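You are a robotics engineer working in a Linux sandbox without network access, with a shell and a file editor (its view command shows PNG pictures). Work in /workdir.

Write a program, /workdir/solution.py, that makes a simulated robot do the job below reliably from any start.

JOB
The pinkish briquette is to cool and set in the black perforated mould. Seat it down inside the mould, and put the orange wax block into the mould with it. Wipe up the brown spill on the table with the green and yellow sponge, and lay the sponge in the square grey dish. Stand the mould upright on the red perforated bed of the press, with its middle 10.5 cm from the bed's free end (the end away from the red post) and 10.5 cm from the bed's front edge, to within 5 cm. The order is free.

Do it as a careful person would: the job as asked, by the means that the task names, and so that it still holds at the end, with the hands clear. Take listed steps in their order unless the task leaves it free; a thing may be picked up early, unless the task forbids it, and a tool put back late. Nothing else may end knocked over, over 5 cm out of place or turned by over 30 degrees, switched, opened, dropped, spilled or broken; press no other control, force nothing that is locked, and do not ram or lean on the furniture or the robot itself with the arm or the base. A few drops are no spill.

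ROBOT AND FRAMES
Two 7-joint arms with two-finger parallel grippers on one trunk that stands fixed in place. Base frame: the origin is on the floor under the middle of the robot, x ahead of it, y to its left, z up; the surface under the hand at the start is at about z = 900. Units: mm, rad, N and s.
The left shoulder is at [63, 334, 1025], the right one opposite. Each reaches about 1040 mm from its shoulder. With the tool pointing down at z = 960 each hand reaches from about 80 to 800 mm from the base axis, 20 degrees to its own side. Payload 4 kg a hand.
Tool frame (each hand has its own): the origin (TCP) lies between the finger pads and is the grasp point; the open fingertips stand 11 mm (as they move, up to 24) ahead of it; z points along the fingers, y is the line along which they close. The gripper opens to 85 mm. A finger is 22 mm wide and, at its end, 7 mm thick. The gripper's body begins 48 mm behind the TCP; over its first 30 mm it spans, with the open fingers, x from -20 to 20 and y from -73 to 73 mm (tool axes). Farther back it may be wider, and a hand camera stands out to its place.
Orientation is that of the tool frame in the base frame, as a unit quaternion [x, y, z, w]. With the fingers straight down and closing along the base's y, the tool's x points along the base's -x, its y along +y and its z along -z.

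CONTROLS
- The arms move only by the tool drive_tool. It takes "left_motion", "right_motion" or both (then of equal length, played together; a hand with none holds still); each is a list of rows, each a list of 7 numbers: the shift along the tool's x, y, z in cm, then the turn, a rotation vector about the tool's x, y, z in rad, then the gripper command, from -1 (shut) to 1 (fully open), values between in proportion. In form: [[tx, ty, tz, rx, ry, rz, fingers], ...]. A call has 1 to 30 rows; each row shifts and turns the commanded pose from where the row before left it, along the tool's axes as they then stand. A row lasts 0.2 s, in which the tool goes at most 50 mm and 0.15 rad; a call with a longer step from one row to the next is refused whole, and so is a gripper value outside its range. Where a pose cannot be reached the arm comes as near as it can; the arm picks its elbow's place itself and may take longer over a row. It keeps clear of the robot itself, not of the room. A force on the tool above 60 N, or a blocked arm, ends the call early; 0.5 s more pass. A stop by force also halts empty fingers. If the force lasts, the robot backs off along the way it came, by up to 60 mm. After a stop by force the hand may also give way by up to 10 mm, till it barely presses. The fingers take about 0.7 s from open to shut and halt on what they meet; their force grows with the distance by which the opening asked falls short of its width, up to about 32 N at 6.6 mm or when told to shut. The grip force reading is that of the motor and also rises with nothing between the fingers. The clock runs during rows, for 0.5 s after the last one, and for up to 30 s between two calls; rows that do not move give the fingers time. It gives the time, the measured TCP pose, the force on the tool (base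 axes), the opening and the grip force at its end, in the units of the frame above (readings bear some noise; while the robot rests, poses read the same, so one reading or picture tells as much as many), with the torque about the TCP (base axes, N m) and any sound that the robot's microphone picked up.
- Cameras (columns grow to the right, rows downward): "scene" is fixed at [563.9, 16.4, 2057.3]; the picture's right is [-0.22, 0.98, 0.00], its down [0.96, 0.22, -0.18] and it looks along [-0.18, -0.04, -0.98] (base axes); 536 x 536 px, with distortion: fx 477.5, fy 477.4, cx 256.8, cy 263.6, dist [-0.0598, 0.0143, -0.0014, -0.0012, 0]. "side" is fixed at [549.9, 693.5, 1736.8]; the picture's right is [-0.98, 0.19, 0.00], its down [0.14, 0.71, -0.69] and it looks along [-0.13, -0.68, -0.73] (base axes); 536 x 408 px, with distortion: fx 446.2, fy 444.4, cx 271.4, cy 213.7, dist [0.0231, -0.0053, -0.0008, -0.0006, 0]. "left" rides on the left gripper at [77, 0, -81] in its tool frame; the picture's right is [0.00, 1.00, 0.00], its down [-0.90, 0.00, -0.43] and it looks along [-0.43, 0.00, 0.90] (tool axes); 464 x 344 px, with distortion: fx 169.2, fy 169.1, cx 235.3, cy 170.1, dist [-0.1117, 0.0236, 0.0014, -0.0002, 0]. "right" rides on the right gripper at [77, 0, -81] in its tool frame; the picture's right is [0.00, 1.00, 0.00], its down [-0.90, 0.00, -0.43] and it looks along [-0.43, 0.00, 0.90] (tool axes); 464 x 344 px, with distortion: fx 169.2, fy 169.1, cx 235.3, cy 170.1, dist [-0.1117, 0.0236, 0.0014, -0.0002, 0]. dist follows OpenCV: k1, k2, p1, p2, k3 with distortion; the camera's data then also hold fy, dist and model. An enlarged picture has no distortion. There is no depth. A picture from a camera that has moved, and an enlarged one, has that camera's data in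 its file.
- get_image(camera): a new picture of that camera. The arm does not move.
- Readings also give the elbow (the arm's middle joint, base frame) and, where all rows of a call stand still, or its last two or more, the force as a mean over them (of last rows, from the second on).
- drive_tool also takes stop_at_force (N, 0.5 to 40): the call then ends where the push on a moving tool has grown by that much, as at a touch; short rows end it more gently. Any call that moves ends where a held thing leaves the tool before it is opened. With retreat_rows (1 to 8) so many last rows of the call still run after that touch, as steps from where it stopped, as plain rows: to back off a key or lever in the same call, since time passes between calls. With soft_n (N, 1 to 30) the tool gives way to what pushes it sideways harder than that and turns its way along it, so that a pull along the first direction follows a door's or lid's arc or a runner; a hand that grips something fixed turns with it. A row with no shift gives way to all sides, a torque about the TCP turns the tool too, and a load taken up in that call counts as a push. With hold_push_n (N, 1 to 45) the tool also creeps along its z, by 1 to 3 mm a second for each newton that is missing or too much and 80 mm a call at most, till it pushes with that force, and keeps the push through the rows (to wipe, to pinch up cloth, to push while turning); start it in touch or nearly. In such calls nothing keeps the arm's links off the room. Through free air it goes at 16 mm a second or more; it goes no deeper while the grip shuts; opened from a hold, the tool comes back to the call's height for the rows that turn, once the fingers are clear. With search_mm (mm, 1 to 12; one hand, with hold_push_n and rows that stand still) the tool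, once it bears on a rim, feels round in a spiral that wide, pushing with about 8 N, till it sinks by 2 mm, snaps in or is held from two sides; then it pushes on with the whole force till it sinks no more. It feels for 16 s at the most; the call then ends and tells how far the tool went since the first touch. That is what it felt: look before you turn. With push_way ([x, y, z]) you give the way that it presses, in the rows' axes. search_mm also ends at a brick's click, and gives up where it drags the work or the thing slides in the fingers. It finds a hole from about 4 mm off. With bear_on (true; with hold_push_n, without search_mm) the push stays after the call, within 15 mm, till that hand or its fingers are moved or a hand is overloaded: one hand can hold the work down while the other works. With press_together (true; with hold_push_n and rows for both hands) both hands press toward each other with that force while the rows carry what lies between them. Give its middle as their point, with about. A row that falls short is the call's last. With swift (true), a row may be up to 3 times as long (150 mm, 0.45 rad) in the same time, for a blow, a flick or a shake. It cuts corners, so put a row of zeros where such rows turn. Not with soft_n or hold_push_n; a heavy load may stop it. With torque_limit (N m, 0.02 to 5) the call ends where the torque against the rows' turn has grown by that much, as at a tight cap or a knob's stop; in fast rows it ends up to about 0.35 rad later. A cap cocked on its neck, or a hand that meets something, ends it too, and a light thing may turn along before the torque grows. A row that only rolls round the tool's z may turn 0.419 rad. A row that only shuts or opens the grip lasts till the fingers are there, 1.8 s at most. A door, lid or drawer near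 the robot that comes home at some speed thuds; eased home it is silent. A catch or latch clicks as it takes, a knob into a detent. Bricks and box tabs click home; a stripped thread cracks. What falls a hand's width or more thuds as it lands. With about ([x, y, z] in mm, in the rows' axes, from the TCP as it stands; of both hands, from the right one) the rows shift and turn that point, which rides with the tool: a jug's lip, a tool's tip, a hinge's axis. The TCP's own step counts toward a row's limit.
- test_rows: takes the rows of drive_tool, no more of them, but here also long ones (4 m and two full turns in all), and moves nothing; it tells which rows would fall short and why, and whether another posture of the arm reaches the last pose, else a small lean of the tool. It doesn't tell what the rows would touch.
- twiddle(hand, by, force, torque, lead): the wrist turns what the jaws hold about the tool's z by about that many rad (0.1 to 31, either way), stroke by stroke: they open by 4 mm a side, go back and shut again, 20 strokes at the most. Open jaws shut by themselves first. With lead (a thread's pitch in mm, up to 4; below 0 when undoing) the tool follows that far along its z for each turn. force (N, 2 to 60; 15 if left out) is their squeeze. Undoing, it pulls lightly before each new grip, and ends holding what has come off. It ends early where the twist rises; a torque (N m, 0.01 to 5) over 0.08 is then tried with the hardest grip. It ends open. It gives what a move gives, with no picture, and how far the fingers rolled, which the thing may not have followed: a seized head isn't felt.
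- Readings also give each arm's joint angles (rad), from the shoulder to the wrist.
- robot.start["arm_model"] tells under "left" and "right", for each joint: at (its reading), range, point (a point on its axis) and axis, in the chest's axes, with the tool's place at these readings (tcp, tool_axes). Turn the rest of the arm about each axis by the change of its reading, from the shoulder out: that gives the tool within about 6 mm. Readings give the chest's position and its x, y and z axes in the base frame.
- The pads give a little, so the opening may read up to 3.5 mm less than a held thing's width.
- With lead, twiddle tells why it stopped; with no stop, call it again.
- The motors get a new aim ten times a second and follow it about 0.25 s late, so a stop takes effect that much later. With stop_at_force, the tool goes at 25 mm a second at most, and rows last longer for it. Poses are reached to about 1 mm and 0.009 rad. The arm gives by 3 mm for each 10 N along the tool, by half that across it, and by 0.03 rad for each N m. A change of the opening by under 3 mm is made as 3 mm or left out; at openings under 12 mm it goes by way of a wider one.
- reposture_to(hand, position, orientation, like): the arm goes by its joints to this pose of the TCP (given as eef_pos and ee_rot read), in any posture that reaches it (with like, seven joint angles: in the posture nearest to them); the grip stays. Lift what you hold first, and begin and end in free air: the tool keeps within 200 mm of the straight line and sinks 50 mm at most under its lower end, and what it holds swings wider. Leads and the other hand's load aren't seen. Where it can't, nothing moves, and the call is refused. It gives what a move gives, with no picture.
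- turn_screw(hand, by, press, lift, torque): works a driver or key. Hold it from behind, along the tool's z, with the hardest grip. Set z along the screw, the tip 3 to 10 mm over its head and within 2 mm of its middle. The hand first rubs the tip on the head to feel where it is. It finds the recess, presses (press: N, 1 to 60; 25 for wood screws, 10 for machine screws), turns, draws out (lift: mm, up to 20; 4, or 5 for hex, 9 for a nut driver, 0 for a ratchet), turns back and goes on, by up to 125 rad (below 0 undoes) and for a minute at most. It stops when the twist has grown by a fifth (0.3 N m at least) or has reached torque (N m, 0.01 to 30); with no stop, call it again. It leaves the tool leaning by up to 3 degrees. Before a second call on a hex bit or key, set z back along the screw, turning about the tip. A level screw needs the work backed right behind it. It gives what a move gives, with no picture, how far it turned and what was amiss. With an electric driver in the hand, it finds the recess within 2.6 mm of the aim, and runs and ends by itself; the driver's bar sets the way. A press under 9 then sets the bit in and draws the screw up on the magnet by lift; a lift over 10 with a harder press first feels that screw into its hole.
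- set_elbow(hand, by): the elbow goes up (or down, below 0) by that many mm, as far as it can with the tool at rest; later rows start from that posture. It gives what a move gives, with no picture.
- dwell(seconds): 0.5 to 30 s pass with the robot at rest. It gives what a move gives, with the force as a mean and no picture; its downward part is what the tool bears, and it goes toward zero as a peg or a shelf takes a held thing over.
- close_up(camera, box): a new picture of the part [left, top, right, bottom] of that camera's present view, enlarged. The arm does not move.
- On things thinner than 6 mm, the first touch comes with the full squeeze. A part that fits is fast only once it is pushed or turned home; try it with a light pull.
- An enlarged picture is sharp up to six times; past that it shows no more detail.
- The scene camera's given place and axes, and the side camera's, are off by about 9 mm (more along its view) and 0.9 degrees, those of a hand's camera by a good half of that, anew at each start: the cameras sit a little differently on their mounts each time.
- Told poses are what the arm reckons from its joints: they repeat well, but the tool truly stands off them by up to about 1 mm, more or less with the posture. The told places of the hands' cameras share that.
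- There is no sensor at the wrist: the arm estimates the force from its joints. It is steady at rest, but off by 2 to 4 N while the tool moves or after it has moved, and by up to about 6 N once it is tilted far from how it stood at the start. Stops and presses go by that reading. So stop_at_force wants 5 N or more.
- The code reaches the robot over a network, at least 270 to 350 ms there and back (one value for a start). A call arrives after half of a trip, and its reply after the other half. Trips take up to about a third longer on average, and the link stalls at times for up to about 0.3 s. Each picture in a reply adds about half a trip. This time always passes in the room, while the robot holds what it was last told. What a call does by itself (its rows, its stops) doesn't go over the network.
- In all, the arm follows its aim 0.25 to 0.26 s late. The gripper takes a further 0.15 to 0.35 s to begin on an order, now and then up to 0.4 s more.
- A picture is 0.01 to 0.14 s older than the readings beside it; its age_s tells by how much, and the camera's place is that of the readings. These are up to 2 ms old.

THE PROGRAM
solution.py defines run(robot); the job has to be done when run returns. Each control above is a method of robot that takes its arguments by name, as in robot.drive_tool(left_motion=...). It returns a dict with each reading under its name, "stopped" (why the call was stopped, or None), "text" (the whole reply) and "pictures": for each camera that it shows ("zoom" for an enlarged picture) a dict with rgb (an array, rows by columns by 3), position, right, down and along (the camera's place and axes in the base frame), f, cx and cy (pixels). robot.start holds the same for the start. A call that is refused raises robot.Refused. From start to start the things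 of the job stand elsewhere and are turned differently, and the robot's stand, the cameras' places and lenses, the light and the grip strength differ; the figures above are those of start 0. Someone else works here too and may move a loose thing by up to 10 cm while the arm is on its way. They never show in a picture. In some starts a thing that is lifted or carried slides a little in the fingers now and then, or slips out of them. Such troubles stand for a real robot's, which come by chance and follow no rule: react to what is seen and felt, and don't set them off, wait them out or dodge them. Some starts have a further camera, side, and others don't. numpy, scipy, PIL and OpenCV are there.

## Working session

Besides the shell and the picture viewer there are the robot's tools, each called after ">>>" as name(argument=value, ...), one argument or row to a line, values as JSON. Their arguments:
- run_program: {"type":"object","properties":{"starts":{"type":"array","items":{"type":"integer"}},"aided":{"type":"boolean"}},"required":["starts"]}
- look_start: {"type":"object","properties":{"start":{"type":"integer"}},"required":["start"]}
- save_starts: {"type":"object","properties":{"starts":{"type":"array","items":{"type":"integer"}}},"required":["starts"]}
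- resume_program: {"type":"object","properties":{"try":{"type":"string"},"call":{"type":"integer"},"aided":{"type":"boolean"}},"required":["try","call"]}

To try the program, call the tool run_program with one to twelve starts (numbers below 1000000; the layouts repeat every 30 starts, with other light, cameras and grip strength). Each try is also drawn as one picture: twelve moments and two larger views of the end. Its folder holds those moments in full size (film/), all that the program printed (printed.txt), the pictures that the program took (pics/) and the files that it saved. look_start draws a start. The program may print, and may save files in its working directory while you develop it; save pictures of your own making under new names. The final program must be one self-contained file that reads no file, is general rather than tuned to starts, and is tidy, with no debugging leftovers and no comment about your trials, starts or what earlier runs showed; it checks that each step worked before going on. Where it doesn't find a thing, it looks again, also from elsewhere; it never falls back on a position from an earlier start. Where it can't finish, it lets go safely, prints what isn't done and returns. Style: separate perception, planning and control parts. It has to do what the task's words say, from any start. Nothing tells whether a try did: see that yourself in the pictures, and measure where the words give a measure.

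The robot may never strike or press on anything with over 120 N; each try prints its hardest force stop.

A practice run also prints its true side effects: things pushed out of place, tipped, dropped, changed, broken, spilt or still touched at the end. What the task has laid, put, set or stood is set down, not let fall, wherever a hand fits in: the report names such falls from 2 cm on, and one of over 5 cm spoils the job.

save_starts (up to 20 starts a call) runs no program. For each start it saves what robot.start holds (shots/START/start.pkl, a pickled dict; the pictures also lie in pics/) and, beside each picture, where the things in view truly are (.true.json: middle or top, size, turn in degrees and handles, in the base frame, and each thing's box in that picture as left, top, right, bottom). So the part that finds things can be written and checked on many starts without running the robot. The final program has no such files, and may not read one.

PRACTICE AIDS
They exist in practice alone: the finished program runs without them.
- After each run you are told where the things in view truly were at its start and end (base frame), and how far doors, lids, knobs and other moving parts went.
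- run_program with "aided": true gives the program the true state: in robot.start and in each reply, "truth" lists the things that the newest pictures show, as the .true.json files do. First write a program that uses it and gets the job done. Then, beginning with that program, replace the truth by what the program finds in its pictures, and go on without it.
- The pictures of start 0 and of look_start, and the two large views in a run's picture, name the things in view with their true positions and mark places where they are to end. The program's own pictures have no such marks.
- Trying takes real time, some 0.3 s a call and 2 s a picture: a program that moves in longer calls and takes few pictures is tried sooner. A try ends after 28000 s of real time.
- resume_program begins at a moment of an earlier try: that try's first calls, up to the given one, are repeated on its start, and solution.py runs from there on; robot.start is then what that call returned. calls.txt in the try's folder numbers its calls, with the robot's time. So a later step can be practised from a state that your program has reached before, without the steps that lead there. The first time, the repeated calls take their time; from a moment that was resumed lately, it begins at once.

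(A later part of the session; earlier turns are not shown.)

```bash
cd /workdir; cat dev/src/d_control.py dev/src/e_job.py
```

```text
# ======================================================================================
# Control
# ======================================================================================

FULL_OPENING = 85.0
ROWS_PER_CALL, ROW_TURN = 30, 7.5
BRISK, GENTLE, CREEP = 40.0, 22.0, 4.0      # mm per row
BUMP = 12.0                                 # N
SHOULDER_PLAY, SHOULDER_BIAS = 1.85, 0.8    # rad, of the first joint


@dataclass(frozen=True, eq=False)
class Tool:
    """The measured state of a hand."""
    position: np.ndarray
    axes: np.ndarray
    opening: float


class Arm:
    """One arm: straight moves, guarded moves, the grip, and what it holds."""

    def __init__(self, robot, side):
        self.robot, self.side = robot, side
        self.reading = robot.start
        self.opening_asked = min(self.tool.opening, FULL_OPENING)
        self.roll_sense = np.sign(robot.start["arm_model"][side]["axis"][-1][2])
        self.shoulder_home = 0.0
        self.load = None

    def read(self, name):
        return self.reading[f"{self.side}_{name}"]

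    @property
    def tool(self):
        axes = Rotation.from_quat(self.read("ee_rot")).as_matrix()
        return Tool(np.array(self.read("eef_pos"), float), axes, float(self.read("opening")))

    @property
    def pose(self):
        """The measured pose, with the heading counted the way the wrist is wound."""
        tool = self.tool
        roll = self.roll_sense * np.degrees(self.read("joint angles")[-1])
        heading = nearest_turn(bearing(tool.axes[:, 1]) + 90, roll, 360)
        tilt = np.degrees(np.arctan2(tool.axes[:, 2] @ direction(heading), -tool.axes[2, 2]))
        return Pose(tool.position, heading, float(tilt))

    @property
    def is_wound(self):
        """Whether the first joint has drifted so far that it may run into its stop."""
        return abs(self.read("joint angles")[0] - self.shoulder_home) > SHOULDER_PLAY

    def holds(self, grip):
        return abs(self.tool.opening - grip.width) < min(grip.width / 2, 6) + 0.5 and self.read("grasp_force") > 2

    def has_load(self):
        return self.load is not None and self.holds(self.load.grip)

    def _call(self, control, **arguments):
        """Gives whether a touch that was asked for ended the call."""
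        try:
            self.reading = control(**arguments)
        except self.robot.Refused as refusal:
            raise OutOfReach(str(refusal)) from refusal
        stopped = self.reading.get("stopped")
        if stopped and "as much as was asked" not in stopped:
            raise Setback(stopped)
        return bool(stopped)

    def _drive(self, poses, **options):
        """Play one row for each pose."""
        fingers = 2 * self.opening_asked / FULL_OPENING - 1
        rows, last = [], self.tool
        for pose in poses:
            shift = last.axes.T @ (pose.position - last.position) / 10
            spin = Rotation.from_matrix(last.axes.T @ pose.axes).as_rotvec()
            rows.append([*shift.tolist(), *spin.tolist(), fingers])
            last = pose
        return self._call(self.robot.drive_tool, **{f"{self.side}_motion": rows}, **options)

    def _follow(self, goal, step, **options):
        start = self.pose
        first, last = (np.array([*pose.position, pose.heading, pose.tilt]) for pose in (start, goal))
        rows = max(np.linalg.norm(last[:3] - first[:3]) / step, np.linalg.norm(last[3:] - first[3:]) / ROW_TURN)
        poses = [Pose(values[:3], *values[3:]) for values in np.linspace(first, last, int(rows) + 2)[1:]]
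        for index in range(0, len(poses), ROWS_PER_CALL):
            if self._drive(poses[index:index + ROWS_PER_CALL], **options):
                return True
        return False

    def is_at(self, goal, distance, angle):
        pose = self.pose
        return (np.linalg.norm(pose.position - goal.position) < distance
                and np.hypot(pose.heading - goal.heading, pose.tilt - goal.tilt) < angle)

    def move(self, goal):
        """Go straight through free air; on the way down, and when making up for a miss, mind any touch."""
        for attempt in range(3):
            if self.is_at(goal, *((8, 3) if attempt else (3, 1))):
                return
            pose = self.pose
            wary = attempt or pose.height - goal.height > 10 + 2 * flat_distance(pose.position, goal.position)
            guard = {"stop_at_force": BUMP} if wary else {}
            if self._follow(goal, BRISK if self.load is None else GENTLE, **guard):
                raise Setback(f"the {self.side} hand met something on its way")
        if not self.is_at(goal, 12, 5):
            self.shoulder_home = -np.copysign(SHOULDER_BIAS, self.read("joint angles")[0])
            raise OutOfReach(f"the {self.side} hand fell short of its aim")

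    def settle(self, goal):
        """Go there, and make good what the move left over."""
        self.move(goal)
        self._follow(goal, CREEP)

    def feel(self, goal, force):
        """Creep toward the goal; gives whether the hand met this force on the way."""
        return self._follow(goal, CREEP, stop_at_force=force)

    def rub(self, goal, force):
        """Slide to the goal while pushing down with this force."""
        self._follow(goal.at_height(self.pose.height), 10.0, hold_push_n=force)

    def unwind(self):
        """Take the same pose with the shoulder's first and third joints turned half round."""
        first, second, third, *others = self.read("joint angles")
        like = [first - np.copysign(np.pi, first), -second, third - np.copysign(np.pi, third), *others]
        self._call(self.robot.reposture_to, hand=self.side, position=list(self.read("eef_pos")),
                   orientation=list(self.read("ee_rot")), like=[float(angle) for angle in like])

    def rest(self):
        self._drive([self.tool] * 2)

    def set_jaws(self, opening):
        """Open or shut, and wait until the fingers are there or have come to a halt."""
        if opening == self.opening_asked:
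            return
        self.opening_asked, earlier = opening, opening
        for _ in range(4):
            self.rest()
            if min(abs(self.tool.opening - opening), abs(self.tool.opening - earlier)) < 2.5:
                return
            earlier = self.tool.opening

    def abandon(self):
        """The last resort: lower what is held until it touches, open, and rise."""
        with suppress(Setback):
            if self.has_load():
                self.feel(self.pose.at_height(TABLE), BUMP)
        with suppress(Setback):
            self.load = None
            self.set_jaws(FULL_OPENING)
            self.feel(self.pose.at_height(max(self.pose.height, TRANSIT)), BUMP)


# ======================================================================================
# The job
# ======================================================================================

ATTEMPTS = 5
HOVER = 25.0                # of the fingertips or the load over what they come down on
SKIM = 12.0                 # of a load that is only shifted on the press's bed
GOAL_TOLERANCE = 15.0
SEAT_TOLERANCE = 6.0
SPILL_TOLERANCE = 0.03
NUDGES = [(0, 0), (0, 0), (0, 2.5), (0, -2.5), (4, 0), (-4, 0), (8, 0), (-8, 0)]     # ahead and aside


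class Workbench:
    """What is known of the scene, and the skills of finding, taking and setting down."""

    def __init__(self, robot):
        self.eyes = Eyes(robot)
        self.arms = {side: Arm(robot, side) for side in ("right", "left")}
        self.on_table = self.press = self.tub = self.spill = None
        self.places = {}

    # ---- looking

    def look(self, arm):
        arm.rest()
        return [self.eyes.hand_view(arm.side, arm.tool, arm.load and arm.load.box(arm.tool))]

    def tour(self, arm):
        """Views of the table from all of the arm's survey poses."""
        views = []
        for pose in survey_poses(arm.side):
            self.travel(arm, pose)
            views += self.look(arm)
        return views

    def calibrate(self, arm):
        arm.set_jaws(FULL_OPENING)
        shots = [(self.eyes.picture(arm.side), arm.tool)]
        for pose in survey_poses(arm.side):
            arm.move(pose)
            arm.rest()
            shots.append((self.eyes.picture(arm.side), arm.tool))
        arm.move(parking_pose(arm.side))
        return self.eyes.calibrate(arm.side, shots)

    def survey(self):
        """Calibrate both hand cameras, and find the press and all that lies on the table."""
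        views = [view for arm in self.arms.values() for view in self.calibrate(arm)]
        self.on_table = table_outline(views)
        bed = find_bed(views, self.on_table) or find_bed(views + self.eyes.fixed_views(), self.on_table)
        if bed is None:
            raise Setback("the press is not to be seen")
        self.press = Press(bed)
        self.tub = find_tub(views)
        for thing in (MOULD, BRIQUETTE, WAX, SPONGE, DISH):
            self.places[thing] = self.scan(views, thing, Grid.workspace(4))
        self.spill = find_spill(views, Grid.workspace(3), self.on_bare_table)

    def on_bare_table(self, points):
        taken = [box.covers(points, 20) for box in (self.press.bed, *self.places.values()) if box]
        return self.on_table(points) & ~np.any(taken, axis=0)

    def scan(self, views, thing, grid, guess=None):
        """The thing as the views show it within the grid, on the table or on the press's bed, or None."""
        bed, head, mould = self.press.bed, self.press.head, self.places.get(MOULD)
        guesses = search(views, thing, TABLE, grid, lambda points: self.on_table(points) & ~bed.covers(points))
        guesses += search(views, thing, bed.top, grid, lambda points: bed.covers(points) & ~head.covers(points, 30))
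        guesses += [guess] if guess else []
        if mould and thing is not MOULD and bed.covers(mould.centre):
            guesses = [box for box in guesses if not mould.covers(box.centre, 10)]
        found = locate(views, guesses)
        if found and mould and thing is MOULD and bed.covers(found.centre):
            return found.facing_like(mould)     # against the press's dark mat its handle doesn't show
        return found

    def wider_views(self, arm):
        """Sets of views of the whole table, each from elsewhere than the last."""
        self.park(arm)
        yield self.eyes.fixed_views()[:1]
        for each in sorted(self.arms.values(), key=lambda other: other is not arm):
            views = self.tour(each)
            self.park(each)
            yield views

    def heading_for(self, arm, box):
        if self.press.bed.covers(box.centre):
            return nearest_turn(box.yaw, self.press.heading)
        held = arm.load and arm.load.origin.thing
        others = [other for thing, other in self.places.items() if thing not in (box.thing, held)]
        return choose_heading(arm.side, box, arm.load, list(filter(None, [*others, self.press.head, self.tub])))

    def examine(self, arm, box):
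        """Look from above until the thing lies where the camera was aimed; gives its place, or None."""
        for _ in range(3):
            self.travel(arm, look_pose(box, self.heading_for(arm, box), arm.load))
            aim, box = box, self.scan(self.look(arm), box.thing, Grid.around(box.centre, 240, 3), box)
            if box is None or aim.matches(box, 15, 15, 10):
                break
        return box

    def find(self, arm, thing):
        """The thing's exact place, by a close look where it was last seen or where wider looks show it."""
        leads = itertools.chain([self.places[thing]],
                                (self.scan(views, thing, Grid.workspace(4)) for views in self.wider_views(arm)))
        for lead in leads:
            box = lead and self.examine(arm, lead)
            if box:
                self.places[thing] = box
                return box
        raise Setback(f"the {thing.name} is not to be seen")

    def lies_still(self, arm, box):
        seen = locate(self.look(arm), [box])
        return seen is not None and box.matches(seen, *((12, 12, 10) if arm.load else (10, 6, 5)))

    # ---- moving

    def follow_route(self, arm, goal):
        height = TRANSIT
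        if arm.load:
            held = arm.load.origin.thing
            tops = [box.top for thing, box in self.places.items()
                    if box and thing is not held and not self.press.bed.covers(box.centre)]
            height = max(tops, default=TABLE) + HOVER + arm.load.hang
        for pose in self.press.route(arm.pose, goal, height):
            arm.move(pose)

    def travel(self, arm, goal):
        """Go there. A wound shoulder is unwound in front of the press; with a load, only if need be."""
        with suppress(OutOfReach):
            self.follow_route(arm, goal)
        if arm.is_wound and not (arm.load and arm.is_at(goal, 12, 5)):
            with suppress(OutOfReach):
                self.follow_route(arm, self.press.in_lane(arm.pose).at_height(ALOFT))
                arm.unwind()
        self.follow_route(arm, goal)

    def park(self, arm):
        self.travel(arm, parking_pose(arm.side))

    def hover(self, arm, thing, aim, rise):
        """Bring the hand over the pose that aim gives for the thing, following the thing if it is moved."""
        box = None
        for _ in range(3):
            earlier, box = box, self.find(arm, thing)
            pose = aim(box, self.heading_for(arm, box))
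            if arm.load is None:
                arm.set_jaws(GRIPS[thing].open_to)
            self.travel(arm, pose.shifted(up=rise))
            if (earlier and earlier.matches(box, 6, 6, 4)) or self.lies_still(arm, box):
                return box, pose
            if arm.load is None:
                arm.set_jaws(FULL_OPENING)
        raise Setback(f"the {thing.name} is not where the hand came down")

    def lower(self, arm, pose, rise, force, leeway, nudges=NUDGES[:2]):
        """Creep down to the pose. What is met more than the leeway above it is tried again, nudged aside."""
        for ahead, aside in nudges:
            aim = pose.shifted(ahead, aside)
            arm.settle(aim.shifted(up=rise))
            touched = arm.feel(aim.shifted(up=-HOVER if arm.load else 0), force)
            if arm.load and not touched:
                raise Setback(f"there is nothing under the {arm.load.origin.thing.name}")
            if arm.pose.height < pose.height + leeway:
                return
            rise = min(rise, arm.pose.height - pose.height + 8)
            arm.move(aim.shifted(up=rise))
        raise Setback("something is in the hand's way")

    def take(self, arm, thing):
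        grip = GRIPS[thing]
        arm.set_jaws(FULL_OPENING)
        box, pose = self.hover(arm, thing, grasp_pose, grip.depth + HOVER)
        self.lower(arm, pose, grip.depth + HOVER, force=8, leeway=grip.depth / 3, nudges=NUDGES[:4])
        offset = pose.axes.T @ (box.centre - arm.pose.position)
        offset[1] = pose.axes[:, 1] @ (box.centre - pose.position)
        arm.set_jaws(grip.shut_to)
        if not arm.holds(grip):
            raise Setback(f"the jaws missed the {thing.name}")
        arm.load = Load(box, pose, offset)
        arm.move(arm.pose.shifted(up=SKIM if self.press.bed.covers(box.centre) else HOVER))
        if not arm.has_load():
            raise Setback(f"the {thing.name} is loose in the jaws")

    def unload(self, arm):
        """Note that what the hand held now rests below it."""
        box, bed = arm.load.box(arm.tool), self.press.bed
        support = bed.top if bed.covers(box.centre) else TABLE
        self.places[box.thing] = Box.standing(box.thing, box.centre, box.yaw, support)
        arm.load = None

    def let_go(self, arm):
        """Open the jaws as far as need be, and draw the hand up and away."""
        grip, pose = arm.load.grip, arm.pose
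        self.unload(arm)
        arm.set_jaws(grip.release_to)
        arm.move(pose.shifted(up=grip.depth + 15))
        arm.set_jaws(FULL_OPENING)

    def set_down(self, arm, pose, rise):
        grip = arm.load.grip
        self.travel(arm, pose.shifted(up=rise))
        self.lower(arm, pose, rise, grip.landing_force, leeway=max(grip.depth / 2, 18))
        self.let_go(arm)

    def put_back(self, arm):
        """Set the load down where it was taken from, or else on whatever is under it."""
        with suppress(Setback):
            with suppress(OutOfReach):
                arm.move(arm.pose.shifted(up=HOVER))
            self.travel(arm, arm.load.taken_at.shifted(up=arm.load.grip.depth + HOVER))
        with suppress(Setback):
            if arm.has_load() and arm.feel(arm.pose.at_height(TABLE), arm.load.grip.landing_force):
                self.let_go(arm)

    def recover(self, arm):
        """After a setback: put back what is still held, or note where it fell, and get the hand clear."""
        arm.rest()
        if arm.has_load():
            self.put_back(arm)
        if arm.load:
            self.unload(arm)
        arm.set_jaws(max(arm.opening_asked, min(arm.tool.opening + 20, FULL_OPENING)))
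        arm.move(arm.pose.at_height(max(arm.pose.height, self.press.clear_height(arm.pose))))
        arm.set_jaws(FULL_OPENING)


class Job:
    """The steps of the job. Each inspection gives the next step that is still to do, or None."""

    def __init__(self, bench):
        self.bench, self.press = bench, bench.press
        press_side, other_side = ("left", "right") if self.press.goal[1] > 0 else ("right", "left")
        self.press_arm, self.wiping_arm = bench.arms[press_side], bench.arms[other_side]
        self.briquette_seated = self.spill_outlined = False
        self.doubted_place = None

    # ---- the mould and its contents

    def inspect_press(self):
        bench, arm = self.bench, self.press_arm
        if not (bench.places[MOULD] and self.press.bed.covers(bench.places[MOULD].centre)):
            return self.stand_the_mould
        mould = bench.find(arm, MOULD)
        if flat_distance(mould.centre, self.press.goal_for(mould)) > GOAL_TOLERANCE:
            return self.stand_the_mould
        views = bench.look(arm)
        if not self.briquette_seated:
            return self.seat_the_briquette if shows_briquette_in(views, mould) else self.insert_the_briquette
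        if locate_within(views, WAX, mould, seated_briquette(mould).top) is None:
            return self.add_the_wax
        return None

    def stand_the_mould(self):
        arm, press = self.press_arm, self.press
        self.bench.take(arm, MOULD)
        turned = arm.load.box(replace(arm.pose, heading=press.heading))
        pose = arm.load.standing(press.goal_for(turned), press.heading, press.bed.top)
        self.bench.set_down(arm, pose, rise=SKIM if press.bed.covers(arm.load.origin.centre) else SKIM + HOVER)

    def carry_over_the_mould(self, thing, look_from):
        """Take the thing there, checking on the way that the mould is in place; gives its pose at the rim."""
        bench, arm, mould = self.bench, self.press_arm, self.bench.places[MOULD]
        bench.take(arm, thing)
        at_rim = arm.load.standing(mould.centre, nearest_turn(mould.yaw, self.press.heading), mould.top)
        bench.travel(arm, at_rim.shifted(ahead=-look_from, up=HOVER))
        confirmed = self.doubted_place and self.doubted_place.matches(mould, 6, 6, 4)     # by a close look since
        if not (confirmed or shows_mould_at(bench.look(arm), mould)):
            self.doubted_place = mould
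            raise Setback("the mould is not where it stood")
        arm.move(at_rim.shifted(up=HOVER))
        return at_rim

    def insert_the_briquette(self):
        """The fingers don't fit in beside it, so it is lowered until they rest on the rim."""
        bench, arm, grip = self.bench, self.press_arm, GRIPS[BRIQUETTE]
        at_rim = self.carry_over_the_mould(BRIQUETTE, look_from=160)
        sinking = BRIQUETTE.size[2] - grip.depth - FINGER_HALF_WIDTH * np.sin(np.radians(grip.tilt))
        bench.lower(arm, at_rim.shifted(up=-sinking), sinking + HOVER, grip.landing_force, leeway=10, nudges=NUDGES)
        bench.let_go(arm)

    def seat_the_briquette(self):
        """Feel with shut fingers that it lies on the mould's floor, and push it there if it doesn't."""
        arm, mould = self.press_arm, self.bench.places[MOULD]
        pose = touch_pose(seated_briquette(mould), nearest_turn(mould.yaw, self.press.heading))
        above = pose.at_height(arm.pose.height)
        arm.set_jaws(0)
        arm.move(above)
        for force in (6, 20, 35):
            touched = arm.feel(pose.shifted(up=-12), force)
            self.briquette_seated = touched and arm.pose.height < pose.height + SEAT_TOLERANCE
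            if self.briquette_seated or not touched:
                break
            arm.move(arm.pose.shifted(up=8))
        arm.move(above)
        arm.set_jaws(FULL_OPENING)

    def add_the_wax(self):
        at_rim = self.carry_over_the_mould(WAX, look_from=40)
        sinking = MOULD.size[2] - MOULD_WALL - BRIQUETTE.size[2]
        self.bench.set_down(self.press_arm, at_rim.shifted(up=-sinking), sinking + HOVER)

    # ---- the spill and the sponge

    def inspect_table(self):
        bench, arm = self.bench, self.wiping_arm
        if not self.spill_outlined:
            self.outline_the_spill()
            return self.wipe_the_spill
        if not self.spill_is_gone():
            return self.wipe_the_spill
        dish = bench.find(arm, DISH)
        if locate_within(bench.look(arm), SPONGE, dish, dish.bottom + DISH_FLOOR) is None:
            return self.lay_the_sponge_in_the_dish
        return None

    def outline_the_spill(self):
        bench, arm = self.bench, self.wiping_arm
        leads = itertools.chain([bench.spill], (find_spill(views, Grid.workspace(3), bench.on_bare_table)
                                                for views in bench.wider_views(arm)))
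        for lead in leads:
            if lead is not None:
                bench.travel(arm, spill_look_pose(arm.side, lead, self.press.heading))
                bench.spill = find_spill(bench.look(arm), Grid.around(lead.mean(axis=0), 150, 2), bench.on_bare_table)
                self.spill_outlined = bench.spill is not None
                if self.spill_outlined:
                    return
        raise Setback("the spill is not to be seen")

    def spill_is_gone(self):
        bench, arm = self.bench, self.wiping_arm
        bench.travel(arm, spill_look_pose(arm.side, bench.spill, self.press.heading, arm.load))
        return spill_left(bench.look(arm), bench.spill) < SPILL_TOLERANCE

    def wipe_the_spill(self):
        bench, arm = self.bench, self.wiping_arm
        bench.take(arm, SPONGE)
        strokes = [arm.load.standing(point, self.press.heading, TABLE)
                   for point in wiping_strokes(bench.spill, self.press.heading)]
        for _ in range(3):
            bench.travel(arm, strokes[0].shifted(up=HOVER))
            bench.lower(arm, strokes[0], HOVER, force=5, leeway=18)
            for pose in strokes[1:]:
                arm.rub(pose, force=6)
            if self.spill_is_gone():
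                break
        self.lay_the_sponge_in_the_dish()

    def lay_the_sponge_in_the_dish(self):
        bench, arm = self.bench, self.wiping_arm
        if arm.load is None:
            bench.take(arm, SPONGE)
        rise = DISH.size[2] - DISH_FLOOR + HOVER
        _, pose = bench.hover(arm, DISH, lambda box, heading: arm.load.standing(
            box.centre, heading, box.bottom + DISH_FLOOR), rise)
        bench.set_down(arm, pose, rise)

    # ---- the whole

    def work_off(self, arm, inspect):
        """Do the steps that the inspection asks for; gives whether it asks for no more."""
        attempts = Counter()
        while max(attempts.values(), default=0) < ATTEMPTS:
            step = inspect
            try:
                step = inspect()
                if step is None:
                    return True
                step()
            except Setback as setback:
                print(f"Setback in '{step.__name__.replace('_', ' ')}': {setback}")
                self.bench.recover(arm)
            attempts[step] += 1
        return False

    def do(self, undone):
        """Work off both parts of the job, and look at the first once more; strikes out what is done."""
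        press_part = PRESS_PART, self.press_arm, self.inspect_press
        for part, arm, inspect in (press_part, (TABLE_PART, self.wiping_arm, self.inspect_table), press_part):
            undone.add(part)
            if self.work_off(arm, inspect):
                undone.remove(part)
            self.bench.park(arm)


PRESS_PART = "the mould on the press with the briquette and the wax in it"
TABLE_PART = "the spill wiped up and the sponge in the dish"


def run(robot):
    bench, undone = Workbench(robot), {PRESS_PART, TABLE_PART}
    try:
        bench.survey()
        Job(bench).do(undone)
    except Exception as error:      # whatever went wrong, the hands must end empty and clear
        print(f"Giving up: {error}")
        for arm in bench.arms.values():
            arm.abandon()
    for part in sorted(undone):
        print(f"Not done: {part}.")
```

```bash
cd /workdir; cat dev/src/b_perception.py; cat dev/wrap.py
```

```text
# ======================================================================================
# Perception
# ======================================================================================

class Grid:
    """A level raster over the table; rows run along x, columns along y."""

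    def __init__(self, low, high, step):
        self.low, self.step = np.array(low[:2], float), step
        spans = [np.arange(low[i], high[i], step) for i in (0, 1)]
        self.xy = np.stack(np.meshgrid(*spans, indexing="ij"), axis=-1)

    @classmethod
    def around(cls, point, radius, step):
        return cls(np.array(point[:2]) - radius, np.array(point[:2]) + radius, step)

    @classmethod
    def workspace(cls, step):
        return cls((100, -850), (1050, 850), step)

    def points(self, z):
        return np.dstack([self.xy, np.full(self.xy.shape[:2], z)])


def log_colour(rgb):
    red, green, blue = np.moveaxis(np.log(rgb.astype(np.float32) + 6), -1, 0)
    return np.dstack([red - green, blue - green, green])


def gripper_parts(opening):
    """Corner points of convex parts that enclose the gripper, in the tool's axes."""
    tip, gap = fingertip_lead(opening), opening / 2

    def section(half_x, y_from, y_to, z):
        return [(x, y, z) for x in (-half_x, half_x) for y in (y_from, y_to)]

    finger = section(12, gap - 1, gap + 9, tip + 1) + section(13, gap - 1, gap + 17, tip - 40)
    links = section(19, gap, gap + 29, tip - 41) + section(20, 10, 73, -74)
    palm = section(20, -42, 42, -51) + section(38, -45, 45, -76)
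    parts = [np.array(part, float) for part in (finger, links, palm)]
    return parts + [part * [1, -1, 1] for part in parts[:2]]


class View:
    """A picture without lens distortion, with its camera's place and what of it shows the room."""

    def __init__(self, picture, tool=None, mount=np.zeros(6), wood=None):
        self.tool = tool
        self.origin = np.array(picture["position"], float)
        self.axes = np.array([picture[axis] for axis in ("right", "down", "along")], float).T
        if tool is not None:
            self.origin = self.origin + tool.axes @ mount[:3]
            correction = Rotation.from_rotvec(mount[3:], degrees=True).as_matrix()
            self.axes = tool.axes @ correction @ tool.axes.T @ self.axes
        self._undistort(picture)
        if tool is not None:
            self._hide_gripper()
        self.tone = log_colour(cv2.GaussianBlur(self.rgb, (0, 0), 0.6))
        self.wood = self._wood_colour() if wood is None else wood
        self.tone -= self.wood
        self._masks = {}

    def _undistort(self, picture):
        rgb = np.ascontiguousarray(picture["rgb"], dtype=np.uint8)
        pad = 30
        self.focal = float(picture["f"])
        self.middle = np.array([picture["cx"] + pad, picture["cy"] + pad])
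        lens = np.array([[self.focal, 0, picture["cx"]],
                         [0, picture.get("fy", self.focal), picture["cy"]], [0, 0, 1]])
        ideal = np.array([[self.focal, 0, self.middle[0]], [0, self.focal, self.middle[1]], [0, 0, 1]])
        height, width = rgb.shape[:2]
        u, v = cv2.initUndistortRectifyMap(lens, np.array(picture.get("dist", np.zeros(5)), float), None,
                                           ideal, (width + 2 * pad, height + 2 * pad), cv2.CV_32FC1)
        self.rgb = cv2.remap(rgb, u, v, cv2.INTER_CUBIC, borderMode=cv2.BORDER_REPLICATE)
        self.seen = ((u > 1) & (u < width - 2) & (v > 1) & (v < height - 2)).astype(np.float32)

    def _hide_gripper(self):
        for part in gripper_parts(self.tool.opening):
            self.hide(self.tool.position + part @ self.tool.axes.T)

    def hide(self, corners):
        """Leave out what lies behind the convex body with these corners."""
        pixels = np.round(self.project(corners)).astype(np.int32)
        cv2.fillConvexPoly(self.seen, cv2.convexHull(pixels), 0.0)

    def _wood_colour(self):
        points = Grid.workspace(8).points(TABLE)
        tones = self.sample(self.tone, points)[self.shows(points)]
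        warm = (tones[:, 0] > 0.08) & (tones[:, 0] < 0.5) & (tones[:, 1] < -0.15)
        return np.median(tones[warm], axis=0) if warm.any() else np.float32([0.25, -0.33, 4.8])

    def depth(self, points):
        return (points - self.origin) @ self.axes[:, 2]

    def project(self, points):
        local = (points - self.origin) @ self.axes
        return self.middle + self.focal * local[..., :2] / np.maximum(local[..., 2:], 5.0)

    @staticmethod
    def pick(image, pixels):
        table = np.float32(pixels).reshape(len(pixels), -1, 2)
        values = cv2.remap(image, table[..., 0], table[..., 1], cv2.INTER_LINEAR)
        return values.reshape(pixels.shape[:-1] + image.shape[2:])

    def sample(self, image, points):
        return self.pick(image, self.project(points))

    def shows(self, points):
        return (self.depth(points) > 10) & (self.sample(self.seen, points) > 0.99)

    def mask(self, colours):
        key = tuple(colours)
        if key not in self._masks:
            hits = [cv2.inRange(self.tone, *map(tuple, np.transpose(ranges))) for ranges in colours]
            self._masks[key] = np.float32(np.any(hits, axis=0))
        return self._masks[key]


def colour_share(views, colours, points):
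    """For each point, the share of the views that show it in these colours, and how many show it."""
    shown = [view.shows(points) for view in views]
    hits = sum(view.sample(view.mask(colours), points) * seen for view, seen in zip(views, shown))
    count = np.sum(shown, axis=0)
    return np.float32(hits / np.maximum(count, 1)), count


def table_features(view, grid):
    """Upright SIFT features of the view laid flat on the table: their places and descriptors."""
    points = grid.points(TABLE + 10)
    flat = view.sample(cv2.cvtColor(view.rgb, cv2.COLOR_RGB2GRAY), points)
    usable = cv2.erode(np.uint8(view.shows(points)), np.ones((11, 11), np.uint8))
    sift = cv2.SIFT_create(contrastThreshold=0.01)
    keys = list({key.pt: key for key in sift.detect(flat, usable)}.values())
    for key in keys:
        key.angle = 0
    keys, descriptors = sift.compute(flat, keys)
    places = [at_height(grid.low + grid.step * np.array(key.pt[::-1]), TABLE + 10) for key in keys]
    return np.array(places), descriptors


def matching_places(first, second):
    """The places of the features that two flattened views have in common."""
    (places_a, looks_a), (places_b, looks_b) = first, second
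    if min(len(places_a), len(places_b)) < 2:
        return np.zeros((0, 3)), np.zeros((0, 3))
    unlike = np.sqrt(np.abs((looks_a ** 2).sum(1)[:, None] + (looks_b ** 2).sum(1) - 2 * looks_a @ looks_b.T))
    unlike[np.linalg.norm(places_a[:, None] - places_b, axis=-1) > 70] = 1e4
    best, (lowest, runner_up) = unlike.argmin(1), np.sort(unlike, axis=1)[:, :2].T
    good = (lowest < 0.75 * runner_up) & (lowest < 250) & (unlike.argmin(0)[best] == np.arange(len(best)))
    return places_a[good], places_b[best[good]]


def calibrate_mount(views):
    """The shift and turn of a hand camera on its mount that make its lines of sight meet."""
    grid = Grid.workspace(1.5)
    features = [table_features(view, grid) for view in views]
    pairs = [(views[i], views[j], *matching_places(features[i], features[j]))
             for i, j in itertools.combinations(range(len(views)), 2)]

    def sight(view, places, mount):
        tool = view.tool.axes
        correction = tool @ Rotation.from_rotvec(mount[3:], degrees=True).as_matrix() @ tool.T
        return view.origin + tool @ mount[:3], (places - view.origin) @ correction.T

    def misses(mount, noise):
        gaps = [noise * mount / [6, 6, 6, 0.6, 0.6, 0.6]]
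        for view_a, view_b, places_a, places_b in pairs:
            (origin_a, rays_a), (origin_b, rays_b) = sight(view_a, places_a, mount), sight(view_b, places_b, mount)
            across = np.cross(rays_a, rays_b)
            gaps.append(across @ (origin_b - origin_a) / np.linalg.norm(across, axis=1))
        return np.concatenate(gaps)

    mount = np.zeros(6)
    for noise in (4.0, 1.5, 0.7):
        mount = least_squares(misses, mount, args=(noise,), loss="cauchy", f_scale=noise).x
    return mount


def outline_kernel(thing, yaw, step):
    """Masks of a thing's top and of a band round it."""
    band, gap = 16.0, 4.0
    reach = int((np.hypot(*thing.size[:2]) / 2 + band + gap) / step) + 1
    offsets = np.stack(np.meshgrid(*[np.arange(-reach, reach + 1) * step] * 2, indexing="ij"), axis=-1)
    beyond = np.max(np.abs(offsets @ turn("z", yaw)[:2, :2]) - np.array(thing.size[:2]) / 2, axis=-1)
    return np.float32(beyond < -gap / 2), np.float32((beyond > gap) & (beyond < gap + band))


def outline_score(share, count, kernels):
    """For each place, how well a colour fills the first mask and keeps out of the second."""
    inside, band = (cv2.filter2D(np.where(count > 0, share, np.float32(doubt)), -1, kernel / kernel.sum())
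                    for kernel, doubt in zip(kernels, (0.4, 0.3)))
    return inside - 0.7 * band


def search(views, thing, support, grid, allowed):
    """Rough places where the thing's colour fills its outline and stops there, the best first."""
    points = grid.points(support + 0.8 * thing.size[2])
    share, count = colour_share(views, thing.colours, points)
    best_score, best_yaw = np.full(share.shape, -1.0), np.zeros(share.shape)
    for yaw in np.arange(0, 90 if thing.size[0] == thing.size[1] else 180, 7.5):
        score = outline_score(share, count, outline_kernel(thing, yaw, grid.step))
        best_yaw = np.where(score > best_score, yaw, best_yaw)
        best_score = np.maximum(score, best_score)
    best_score[~allowed(points)] = -1.0
    places = []
    while len(places) < 3 and best_score.max() > 0.3:
        cell = np.unravel_index(best_score.argmax(), best_score.shape)
        places.append(Box.standing(thing, points[cell], best_yaw[cell], support))
        best_score[np.linalg.norm(points - points[cell], axis=-1) < thing.size[1] / 2] = -1.0
    return places


def silhouette(view, box):
    """Points on the box's outline as seen in the view: local places, pixels and outward normals."""
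    half = box.half - box.thing.rounding
    eye = box.to_local(view.origin)
    places, along = [], []
    for axis in range(3):
        i, j = (axis + 1) % 3, (axis + 2) % 3
        for sign_i, sign_j in itertools.product((-1, 1), repeat=2):
            if (sign_i * eye[i] > half[i]) != (sign_j * eye[j] > half[j]):
                edge = np.zeros((int(np.clip(half[axis] / 2.5, 4, 30)), 3))
                edge[:, axis] = np.linspace(-0.88, 0.88, len(edge)) * half[axis]
                edge[:, i], edge[:, j] = sign_i * half[i], sign_j * half[j]
                places.append(edge)
                along.append(np.tile(box.axes[:, axis], (len(edge), 1)))
    if not places:
        return np.zeros((0, 3)), np.zeros((0, 2)), np.zeros((0, 2))
    places, along = np.vstack(places), np.vstack(along)
    points = box.to_base(places)
    across = np.cross(points - view.origin, along)
    across *= np.sign(np.sum(across * (points - box.centre), axis=1))[:, None]
    normals = across @ view.axes[:, :2]
    normals /= np.linalg.norm(normals, axis=1, keepdims=True) + 1e-9
    across /= np.linalg.norm(across, axis=1, keepdims=True) + 1e-9
    points = points + box.thing.rounding * across
    keep = view.shows(points)
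    return box.to_local(points)[keep], view.project(points)[keep], normals[keep]


def find_edges(view, box, colours, reach):
    """Where the thing's colour ends, within reach (mm) of its outline, and how many spots were tried."""
    places, pixels, normals = silhouette(view, box)
    if not len(places):
        return places, pixels, normals, 0
    span = max(reach * view.focal / np.median(view.depth(box.to_base(places))), 1.5)
    flank = 6
    steps = np.arange(-round(2 * span) - flank, round(2 * span) + flank + 1) / 2
    lines = pixels[:, None] + steps[None, :, None] * normals[:, None]
    inside = view.pick(view.mask(colours), lines)
    known = view.pick(view.mask([*colours, *box.thing.content_colours]), lines)
    seen = view.pick(view.seen, lines) > 0.99
    change = np.linalg.norm(np.gradient(view.pick(view.rgb, lines).astype(np.float32), axis=1), axis=-1)
    middle = np.cumsum(seen * (inside + known - 1), axis=1)[:, flank:-flank].argmax(axis=1) + flank
    rows = np.arange(len(places))[:, None]
    window = middle[:, None] + np.arange(-flank, flank + 1)
    before, after = inside[rows, window[:, :flank]].mean(1), inside[rows, window[:, flank + 1:]].mean(1)
    found = (before - after > 0.5) & seen[rows, window].all(1)
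    weights = change[rows, window[:, 2:-2]] ** 3 + 1e-6
    offsets = np.sum(weights * steps[window[:, 2:-2]], axis=1) / weights.sum(1)
    edges = pixels + offsets[:, None] * normals
    return places[found], edges[found], normals[found], len(places)


ON_LEVEL = (0, 1, 5)     # free to shift along its length and width, and to turn about its height
SIDEWAYS = (1, 5)        # the same, but not along its length


def fit(views, box, rough_colours, freedom=ON_LEVEL):
    """Fit the box's outline to the edges in the views; gives the box and the share of edges that agree."""
    def varied(start, values):
        motion = np.zeros(6)
        motion[list(freedom)] = values
        return start.moved(motion[:3], motion[3:])

    def misses(values, start, edges):
        candidate = varied(start, values)
        gaps = [np.sum((view.project(candidate.to_base(places)) - pixels) * normals, axis=1)
                for view, (places, pixels, normals, _) in zip(views, edges)]
        return np.concatenate(gaps + [0.03 * values])

    thing, agreement = box.thing, 0.0
    for reach in (22, 14, 9, 6, 3):
        colours = thing.edge_colours if thing.edge_colours and reach < 9 else rough_colours
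        edges = [find_edges(view, box, colours, min(reach, thing.size[1] / 3)) for view in views]
        values = least_squares(misses, np.zeros(len(freedom)), args=(box, edges), bounds=(-reach, reach),
                               loss="cauchy", f_scale=max(reach / 4, 0.7)).x
        gaps = misses(values, box, edges)[:-len(freedom)]
        agreement = np.sum(np.abs(gaps) < 1.6) / max(sum(tried for *_, tried in edges), 30)
        box = varied(box, values)
    return box, float(agreement)


def filling(views, box, colours):
    """The share of the thing's top that has these colours, where the views show enough of it."""
    spread = np.linspace(-0.9, 0.9, 13)
    points = box.to_base(np.array([(x, y, 1.0) for x in spread for y in spread]) * box.half)
    share, count = colour_share(views, colours, points)
    return float(share[count > 0].mean()) if np.mean(count > 0) > 0.1 else 0.0


def handle_contrast(views, mould, shifts):
    """How much darker than their surroundings the handle's arms and bar are, for shifts along the mould."""
    x, y, z = HANDLE_CORNER
    arms = [(end, out, z) for end in (-x, x) for out in np.linspace(y - 22, y - 10, 5)], (10, 0, 0)
    bar = [(along, y, z) for along in np.linspace(12 - x, x - 12, 10)], (0, 10, 0)
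    contrasts = []
    for places, across in (arms, bar):
        local = np.array(places) + np.outer(shifts, (1, 0, 0))[:, None]
        lines = mould.to_base(local[:, :, None] + np.outer((-1, 0, 1), across))
        total, count = 0.0, 0
        for view in views:
            red = view.sample(view.tone[..., 0] + view.tone[..., 2], lines)
            shown = view.shows(lines).all(axis=-1)
            total = total + np.sum(shown * np.clip(red[..., ::2].min(axis=-1) - red[..., 1], -0.3, 1.5), axis=1)
            count = count + shown.sum(axis=1)
        contrasts.append(total / np.maximum(count, 5))
    return contrasts


def align_by_handle(views, mould):
    """The mould turned so that its width axis points to the handle, and centred on it where that shows."""
    shifts = np.arange(-80.0, 81.0)
    turned = [mould, mould.moved(spin=(0, 0, 180))]
    contrasts = [handle_contrast(views, box, shifts) for box in turned]
    scores = [arms + bar - 0.25 * (np.abs(shifts) > 10) for arms, bar in contrasts]
    side = int(np.argmax(np.max(scores, axis=1)))
    peak, arms = scores[side].argmax(), contrasts[side][0]
    if arms[peak] < 0.25:
        return turned[side]
    weights = np.maximum(arms - arms[peak] / 2, 0) * (np.abs(shifts - shifts[peak]) < 7)
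    return turned[side].moved((np.average(shifts, weights=weights), 0, 0))


def fit_mould(views, guess):
    """Its walls look black or grey by the light, and its ends get lost in shadow, so its handle has a say."""
    def best_fit(box, freedom):
        fits = [fit(views, box, colours, freedom) for colours in (MOULD.colours, MOULD.edge_colours)]
        box, agreement = max(fits, key=lambda item: item[1])
        return align_by_handle(views, box), agreement

    return best_fit(best_fit(guess, ON_LEVEL)[0], SIDEWAYS)


def refine(views, guess):
    """The exact place of a thing near the guess, and how well the views bear it out."""
    box, agreement = fit_mould(views, guess) if guess.thing is MOULD else fit(views, guess, guess.thing.colours)
    filled = filling(views, box, [*box.thing.colours, *box.thing.content_colours])
    return box, agreement + filled if agreement > 0.3 and filled > 0.45 else 0.0


def locate(views, guesses):
    """The guess that the views bear out best, made exact, or None."""
    box, score = max((refine(views, guess) for guess in guesses), key=lambda item: item[1], default=(None, 0))
    return box if score > 1.0 else None


def seated_briquette(mould):
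    return Box.standing(BRIQUETTE, mould.centre, mould.yaw, mould.bottom + MOULD_WALL)


def shows_briquette_in(views, mould):
    return filling(views, seated_briquette(mould), SHADED_PINK + ORANGE) > 0.4


def shows_mould_at(views, mould):
    """A rough test that does with a small part of the mould."""
    return filling(views, mould, DARK + GLOOM + SHADED_PINK) > 0.88


def locate_within(views, thing, container, level):
    """The thing where it lies at this level inside the container, or None."""
    box = locate(views, search(views, thing, level, Grid.around(container.centre, 150, 2), container.covers))
    return box if box and container.covers(box.corners).all() else None


def table_outline(views):
    """A test that tells which points lie over the table."""
    grid = Grid.workspace(8)
    share, _ = colour_share(views, WOOD, grid.points(TABLE))
    wood = cv2.morphologyEx(np.uint8(share > 0.5), cv2.MORPH_OPEN, np.ones((3, 3), np.uint8))
    _, labels, stats, _ = cv2.connectedComponentsWithStats(wood)
    large = 1 + np.flatnonzero(stats[1:, cv2.CC_STAT_AREA] > 0.25 * stats[1:, cv2.CC_STAT_AREA].max())
    hull = Delaunay(grid.xy[np.isin(labels, large)])
    return lambda points: hull.find_simplex(points[..., :2]) >= 0


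def find_bed(views, on_table):
    """The press's bed, with its length axis pointing from the post to the free end, or None."""
    bed = locate(views, search(views, BED, TABLE, Grid.workspace(4), on_table))
    if bed is None:
        return None
    columns = [[(inset - bed.half[0], y, z) for z in range(80, 200, 12)]
               for inset in range(0, 50, 8) for y in (-15, 0, 15)]
    return max((bed, bed.moved(spin=(0, 0, 180))),
               key=lambda box: colour_share(views, RED, box.to_base(columns))[0].mean(axis=1).max())


def find_spill(views, grid, allowed):
    """The points of the table that the largest brown patch covers, or None."""
    points = grid.points(TABLE)
    share, _ = colour_share(views, BROWN, points)
    patches = np.uint8((cv2.GaussianBlur(share, (0, 0), 3 / grid.step) > 0.3) & allowed(points))
    count, labels, stats, _ = cv2.connectedComponentsWithStats(patches)
    if count < 2 or stats[1:, cv2.CC_STAT_AREA].max() * grid.step ** 2 < 1000:
        return None
    return points[labels == 1 + stats[1:, cv2.CC_STAT_AREA].argmax()]


def spill_left(views, spill):
    """The share of the spill's points that are still brown, or out of sight."""
    share, count = colour_share(views, BROWN, spill)
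    return float(np.mean((share > 0.5) | (count == 0)))


def find_tub(views):
    """The blue tub with the yellow gloves on it, found by its rim, or None."""
    grid = Grid.workspace(8)
    points, offsets = grid.points(TUB_RIM), np.arange(-32, 33) * grid.step
    beyond = np.hypot(*np.meshgrid(offsets, offsets)) - TUB_RADIUS
    rings = [np.float32(np.abs(beyond - middle) < 20) for middle in (-25, 25)]
    score = outline_score(*colour_share(views, BLUE + YELLOW, points), rings)
    return Tub(points[np.unravel_index(score.argmax(), score.shape)]) if score.max() > 0.4 else None


class Eyes:
    """Takes pictures and makes views of them."""

    def __init__(self, robot):
        self.robot = robot
        self.calibration = {}

    def picture(self, camera):
        return self.robot.get_image(camera=camera)["pictures"][camera]

    def calibrate(self, side, shots):
        """Calibrate a hand camera by its pictures, each with the tool's pose; gives their views."""
        rough = [View(picture, tool) for picture, tool in shots]
        self.calibration[side] = calibrate_mount(rough), np.median([view.wood for view in rough], axis=0)
        return [View(picture, tool, *self.calibration[side]) for picture, tool in shots]

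    def hand_view(self, side, tool, held=None):
        view = View(self.picture(side), tool, *self.calibration[side])
        if held is not None:
            view.hide(held.centre + 1.1 * (held.corners - held.centre))
        return view

    def fixed_views(self):
        cameras = ["scene", "side"] if "side" in self.robot.start["pictures"] else ["scene"]
        return [View(self.picture(camera)) for camera in cameras]




# ---------------- dev wrapper
import builtins as _b, pickle as _pk, traceback as _tb, time as _time
np.set_printoptions(precision=1, suppress=True, linewidth=200)
_log=open('log.txt','w'); _REC=[]; _S=dict(truth={},t=0,tag='')
def _L(*a): _b.print(*a,file=_log,flush=True)
def print(*a): _L('PRINT',*a); _b.print(*[str(x)[:100] for x in a])
_KEY={MOULD:'mould',BRIQUETTE:'wet',WAX:'wax b',DISH:'dish',BED:'loading',SPONGE:'sponge'}
def _true(th):
    for nm,t in _S['truth'].items():
        if _KEY[th] in nm:
            if th is MOULD: return Box(th,np.array(t['centre'])+20*direction(t['yaw']),turn('z',t['yaw']+90)),t
            if th is BRIQUETTE: return Box(th,np.array(t['centre']),turn('z',t['yaw']+90)),t
            if th is BED: return Box(th,np.array(t['top'])+[1.5,-118.5,-22.5],turn('z',90)),t
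            if th is SPONGE:
                c=np.array(t['corners'])[:,:2]; e=max([c[1]-c[0],c[2]-c[1]],key=np.linalg.norm)
                return Box(th,np.array(t['centre']),turn('z',bearing(e))),t
            return Box(th,np.array(t['centre']),turn('z',t['yaw'])),t
    return None,None
def _fmt(b):
    if not isinstance(b,Box): return str(b)
    o='%s %s yaw %.1f'%(b.thing.name,b.centre,b.yaw)
    t,raw=_true(b.thing)
    if t is not None:
        per=90 if b.thing is DISH else 360 if b.thing is MOULD else 180
        o+=' ERR %s %.1f tilt %s'%(t.to_local(b.centre),nearest_turn(b.yaw,t.yaw,per)-t.yaw,raw.get('tilt'))
    return o
class _Proxy:
    def __init__(s,r): s.r=r; s.start=r.start; s.Refused=r.Refused; s.n=0; s.last=r.start
    def __getattr__(s,name):
        def call(**k):
            r=getattr(s.r,name)(**k); s.n+=1
            if name=='get_image':
                c=k['camera']
                for t in r.get('truth') or []: _S['truth'][t['name']]=t
                hand=c in('left','right')
                _REC.append(dict(tag=_S['tag'],n=s.n,cam=c,pic=r['pictures'][c],truth=r.get('truth'),p=np.array(s.last[c+'_eef_pos']) if hand else None,R=Rotation.from_quat(s.last[c+'_ee_rot']).as_matrix() if hand else None,open=s.last[c+'_opening'] if hand else None))
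                _L('   #%d picture %s rec %d'%(s.n,c,len(_REC)-1))
            elif name=='reposture_to':
                s.last=r; _L('   #%d UNWIND'%s.n,k['hand'],np.array(r[k['hand']+'_joint angles']),r.get('stopped'))
            elif name=='drive_tool':
                s.last=r; side='left' if 'left_motion' in k else 'right'; g=lambda x:r.get(side+'_'+x)
                R=Rotation.from_quat(g('ee_rot')).as_matrix()
                _L('   #%d t=%.0f %s rows %d %s p %s h %.0f F %s open %s %s q %s'%(s.n,r['t'],side[0],len(k[side+'_motion']),{a:b for a,b in k.items() if 'motion' not in a} or '',np.array(g('eef_pos')),bearing(R[:,1])+90,g('wrist_force'),g('opening'),g('grasp_force'),np.round(g('joint angles'),1)),('STOP '+r['stopped'][:100]) if r['stopped'] else '')
                for l in r['text'].split('\n'):
                    if not l.startswith(('left_','right_','t:','chest','left joints allow','right joints allow','stopped','truth')): _L('   >>',l[:300])
            return r
        return call
def _wrap(cls,name):
    f=getattr(cls,name)
    def g(self,*a,**k):
        d=' '.join(x.name if isinstance(x,Thing) else x.thing.name if isinstance(x,Box) else '' for x in a).strip()
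        old=_S['tag']; _S['tag']=name+':'+d; _L('>',name,d)
        try: r=f(self,*a,**k)
        finally: _S['tag']=old
        if r is not None and name!='calibrate': _L('<',name,d,getattr(r,'__name__',None) or (_fmt(r[0]) if isinstance(r,tuple) else _fmt(r)))
        return r
    g.__name__=name; setattr(cls,name,g)
for _n in 'calibrate examine find lies_still hover lower take let_go set_down recover'.split(): _wrap(Workbench,_n)
for _n in [n for n,f in vars(Job).items() if callable(f) and not n.startswith('_') and n not in('work_off','do','carry_over_the_mould')]: _wrap(Job,_n)
_refine=refine
def refine(views,guess):
    b,s=_refine(views,guess); _L('      refine',_fmt(b),'score %.2f'%s,'from',guess.centre); return b,s
_sbi=shows_briquette_in
def shows_briquette_in(v,m):
    _L('      briq filling %.2f'%filling(v,seated_briquette(m),SHADED_PINK+ORANGE)); return _sbi(v,m)
_sma=shows_mould_at
def shows_mould_at(v,m):
    _L('      mould filling %.2f'%filling(v,m,DARK+GLOOM+SHADED_PINK)); return _sma(v,m)
_sv=Workbench.survey
def _survey(self):
    _sv(self); _L('SURVEY bed',_fmt(self.press.bed),'goal',self.press.goal,'tub',self.tub and self.tub.centre)
    for b in self.places.values(): _L('SURVEY',_fmt(b))
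Workbench.survey=_survey
_spill_left=spill_left
def spill_left(v,s):
    r=_spill_left(v,s); _L('      spill_left %.3f'%r,len(s),s.mean(0)); return r
_cm=calibrate_mount
def calibrate_mount(v):
    m=_cm(v); _S.setdefault('mounts',[]).append((m,np.median([x.wood for x in v],0))); _L('mount',m); return m
_run=run
def run(robot):
    t0=_time.process_time()
    try: _run(_Proxy(robot))
    except BaseException:
        _L(_tb.format_exc()); raise
    finally:
        _L('cpu %.0f'%(_time.process_time()-t0)); _pk.dump((_REC,_S.get('mounts')),open('rec2.pkl','wb'))
```

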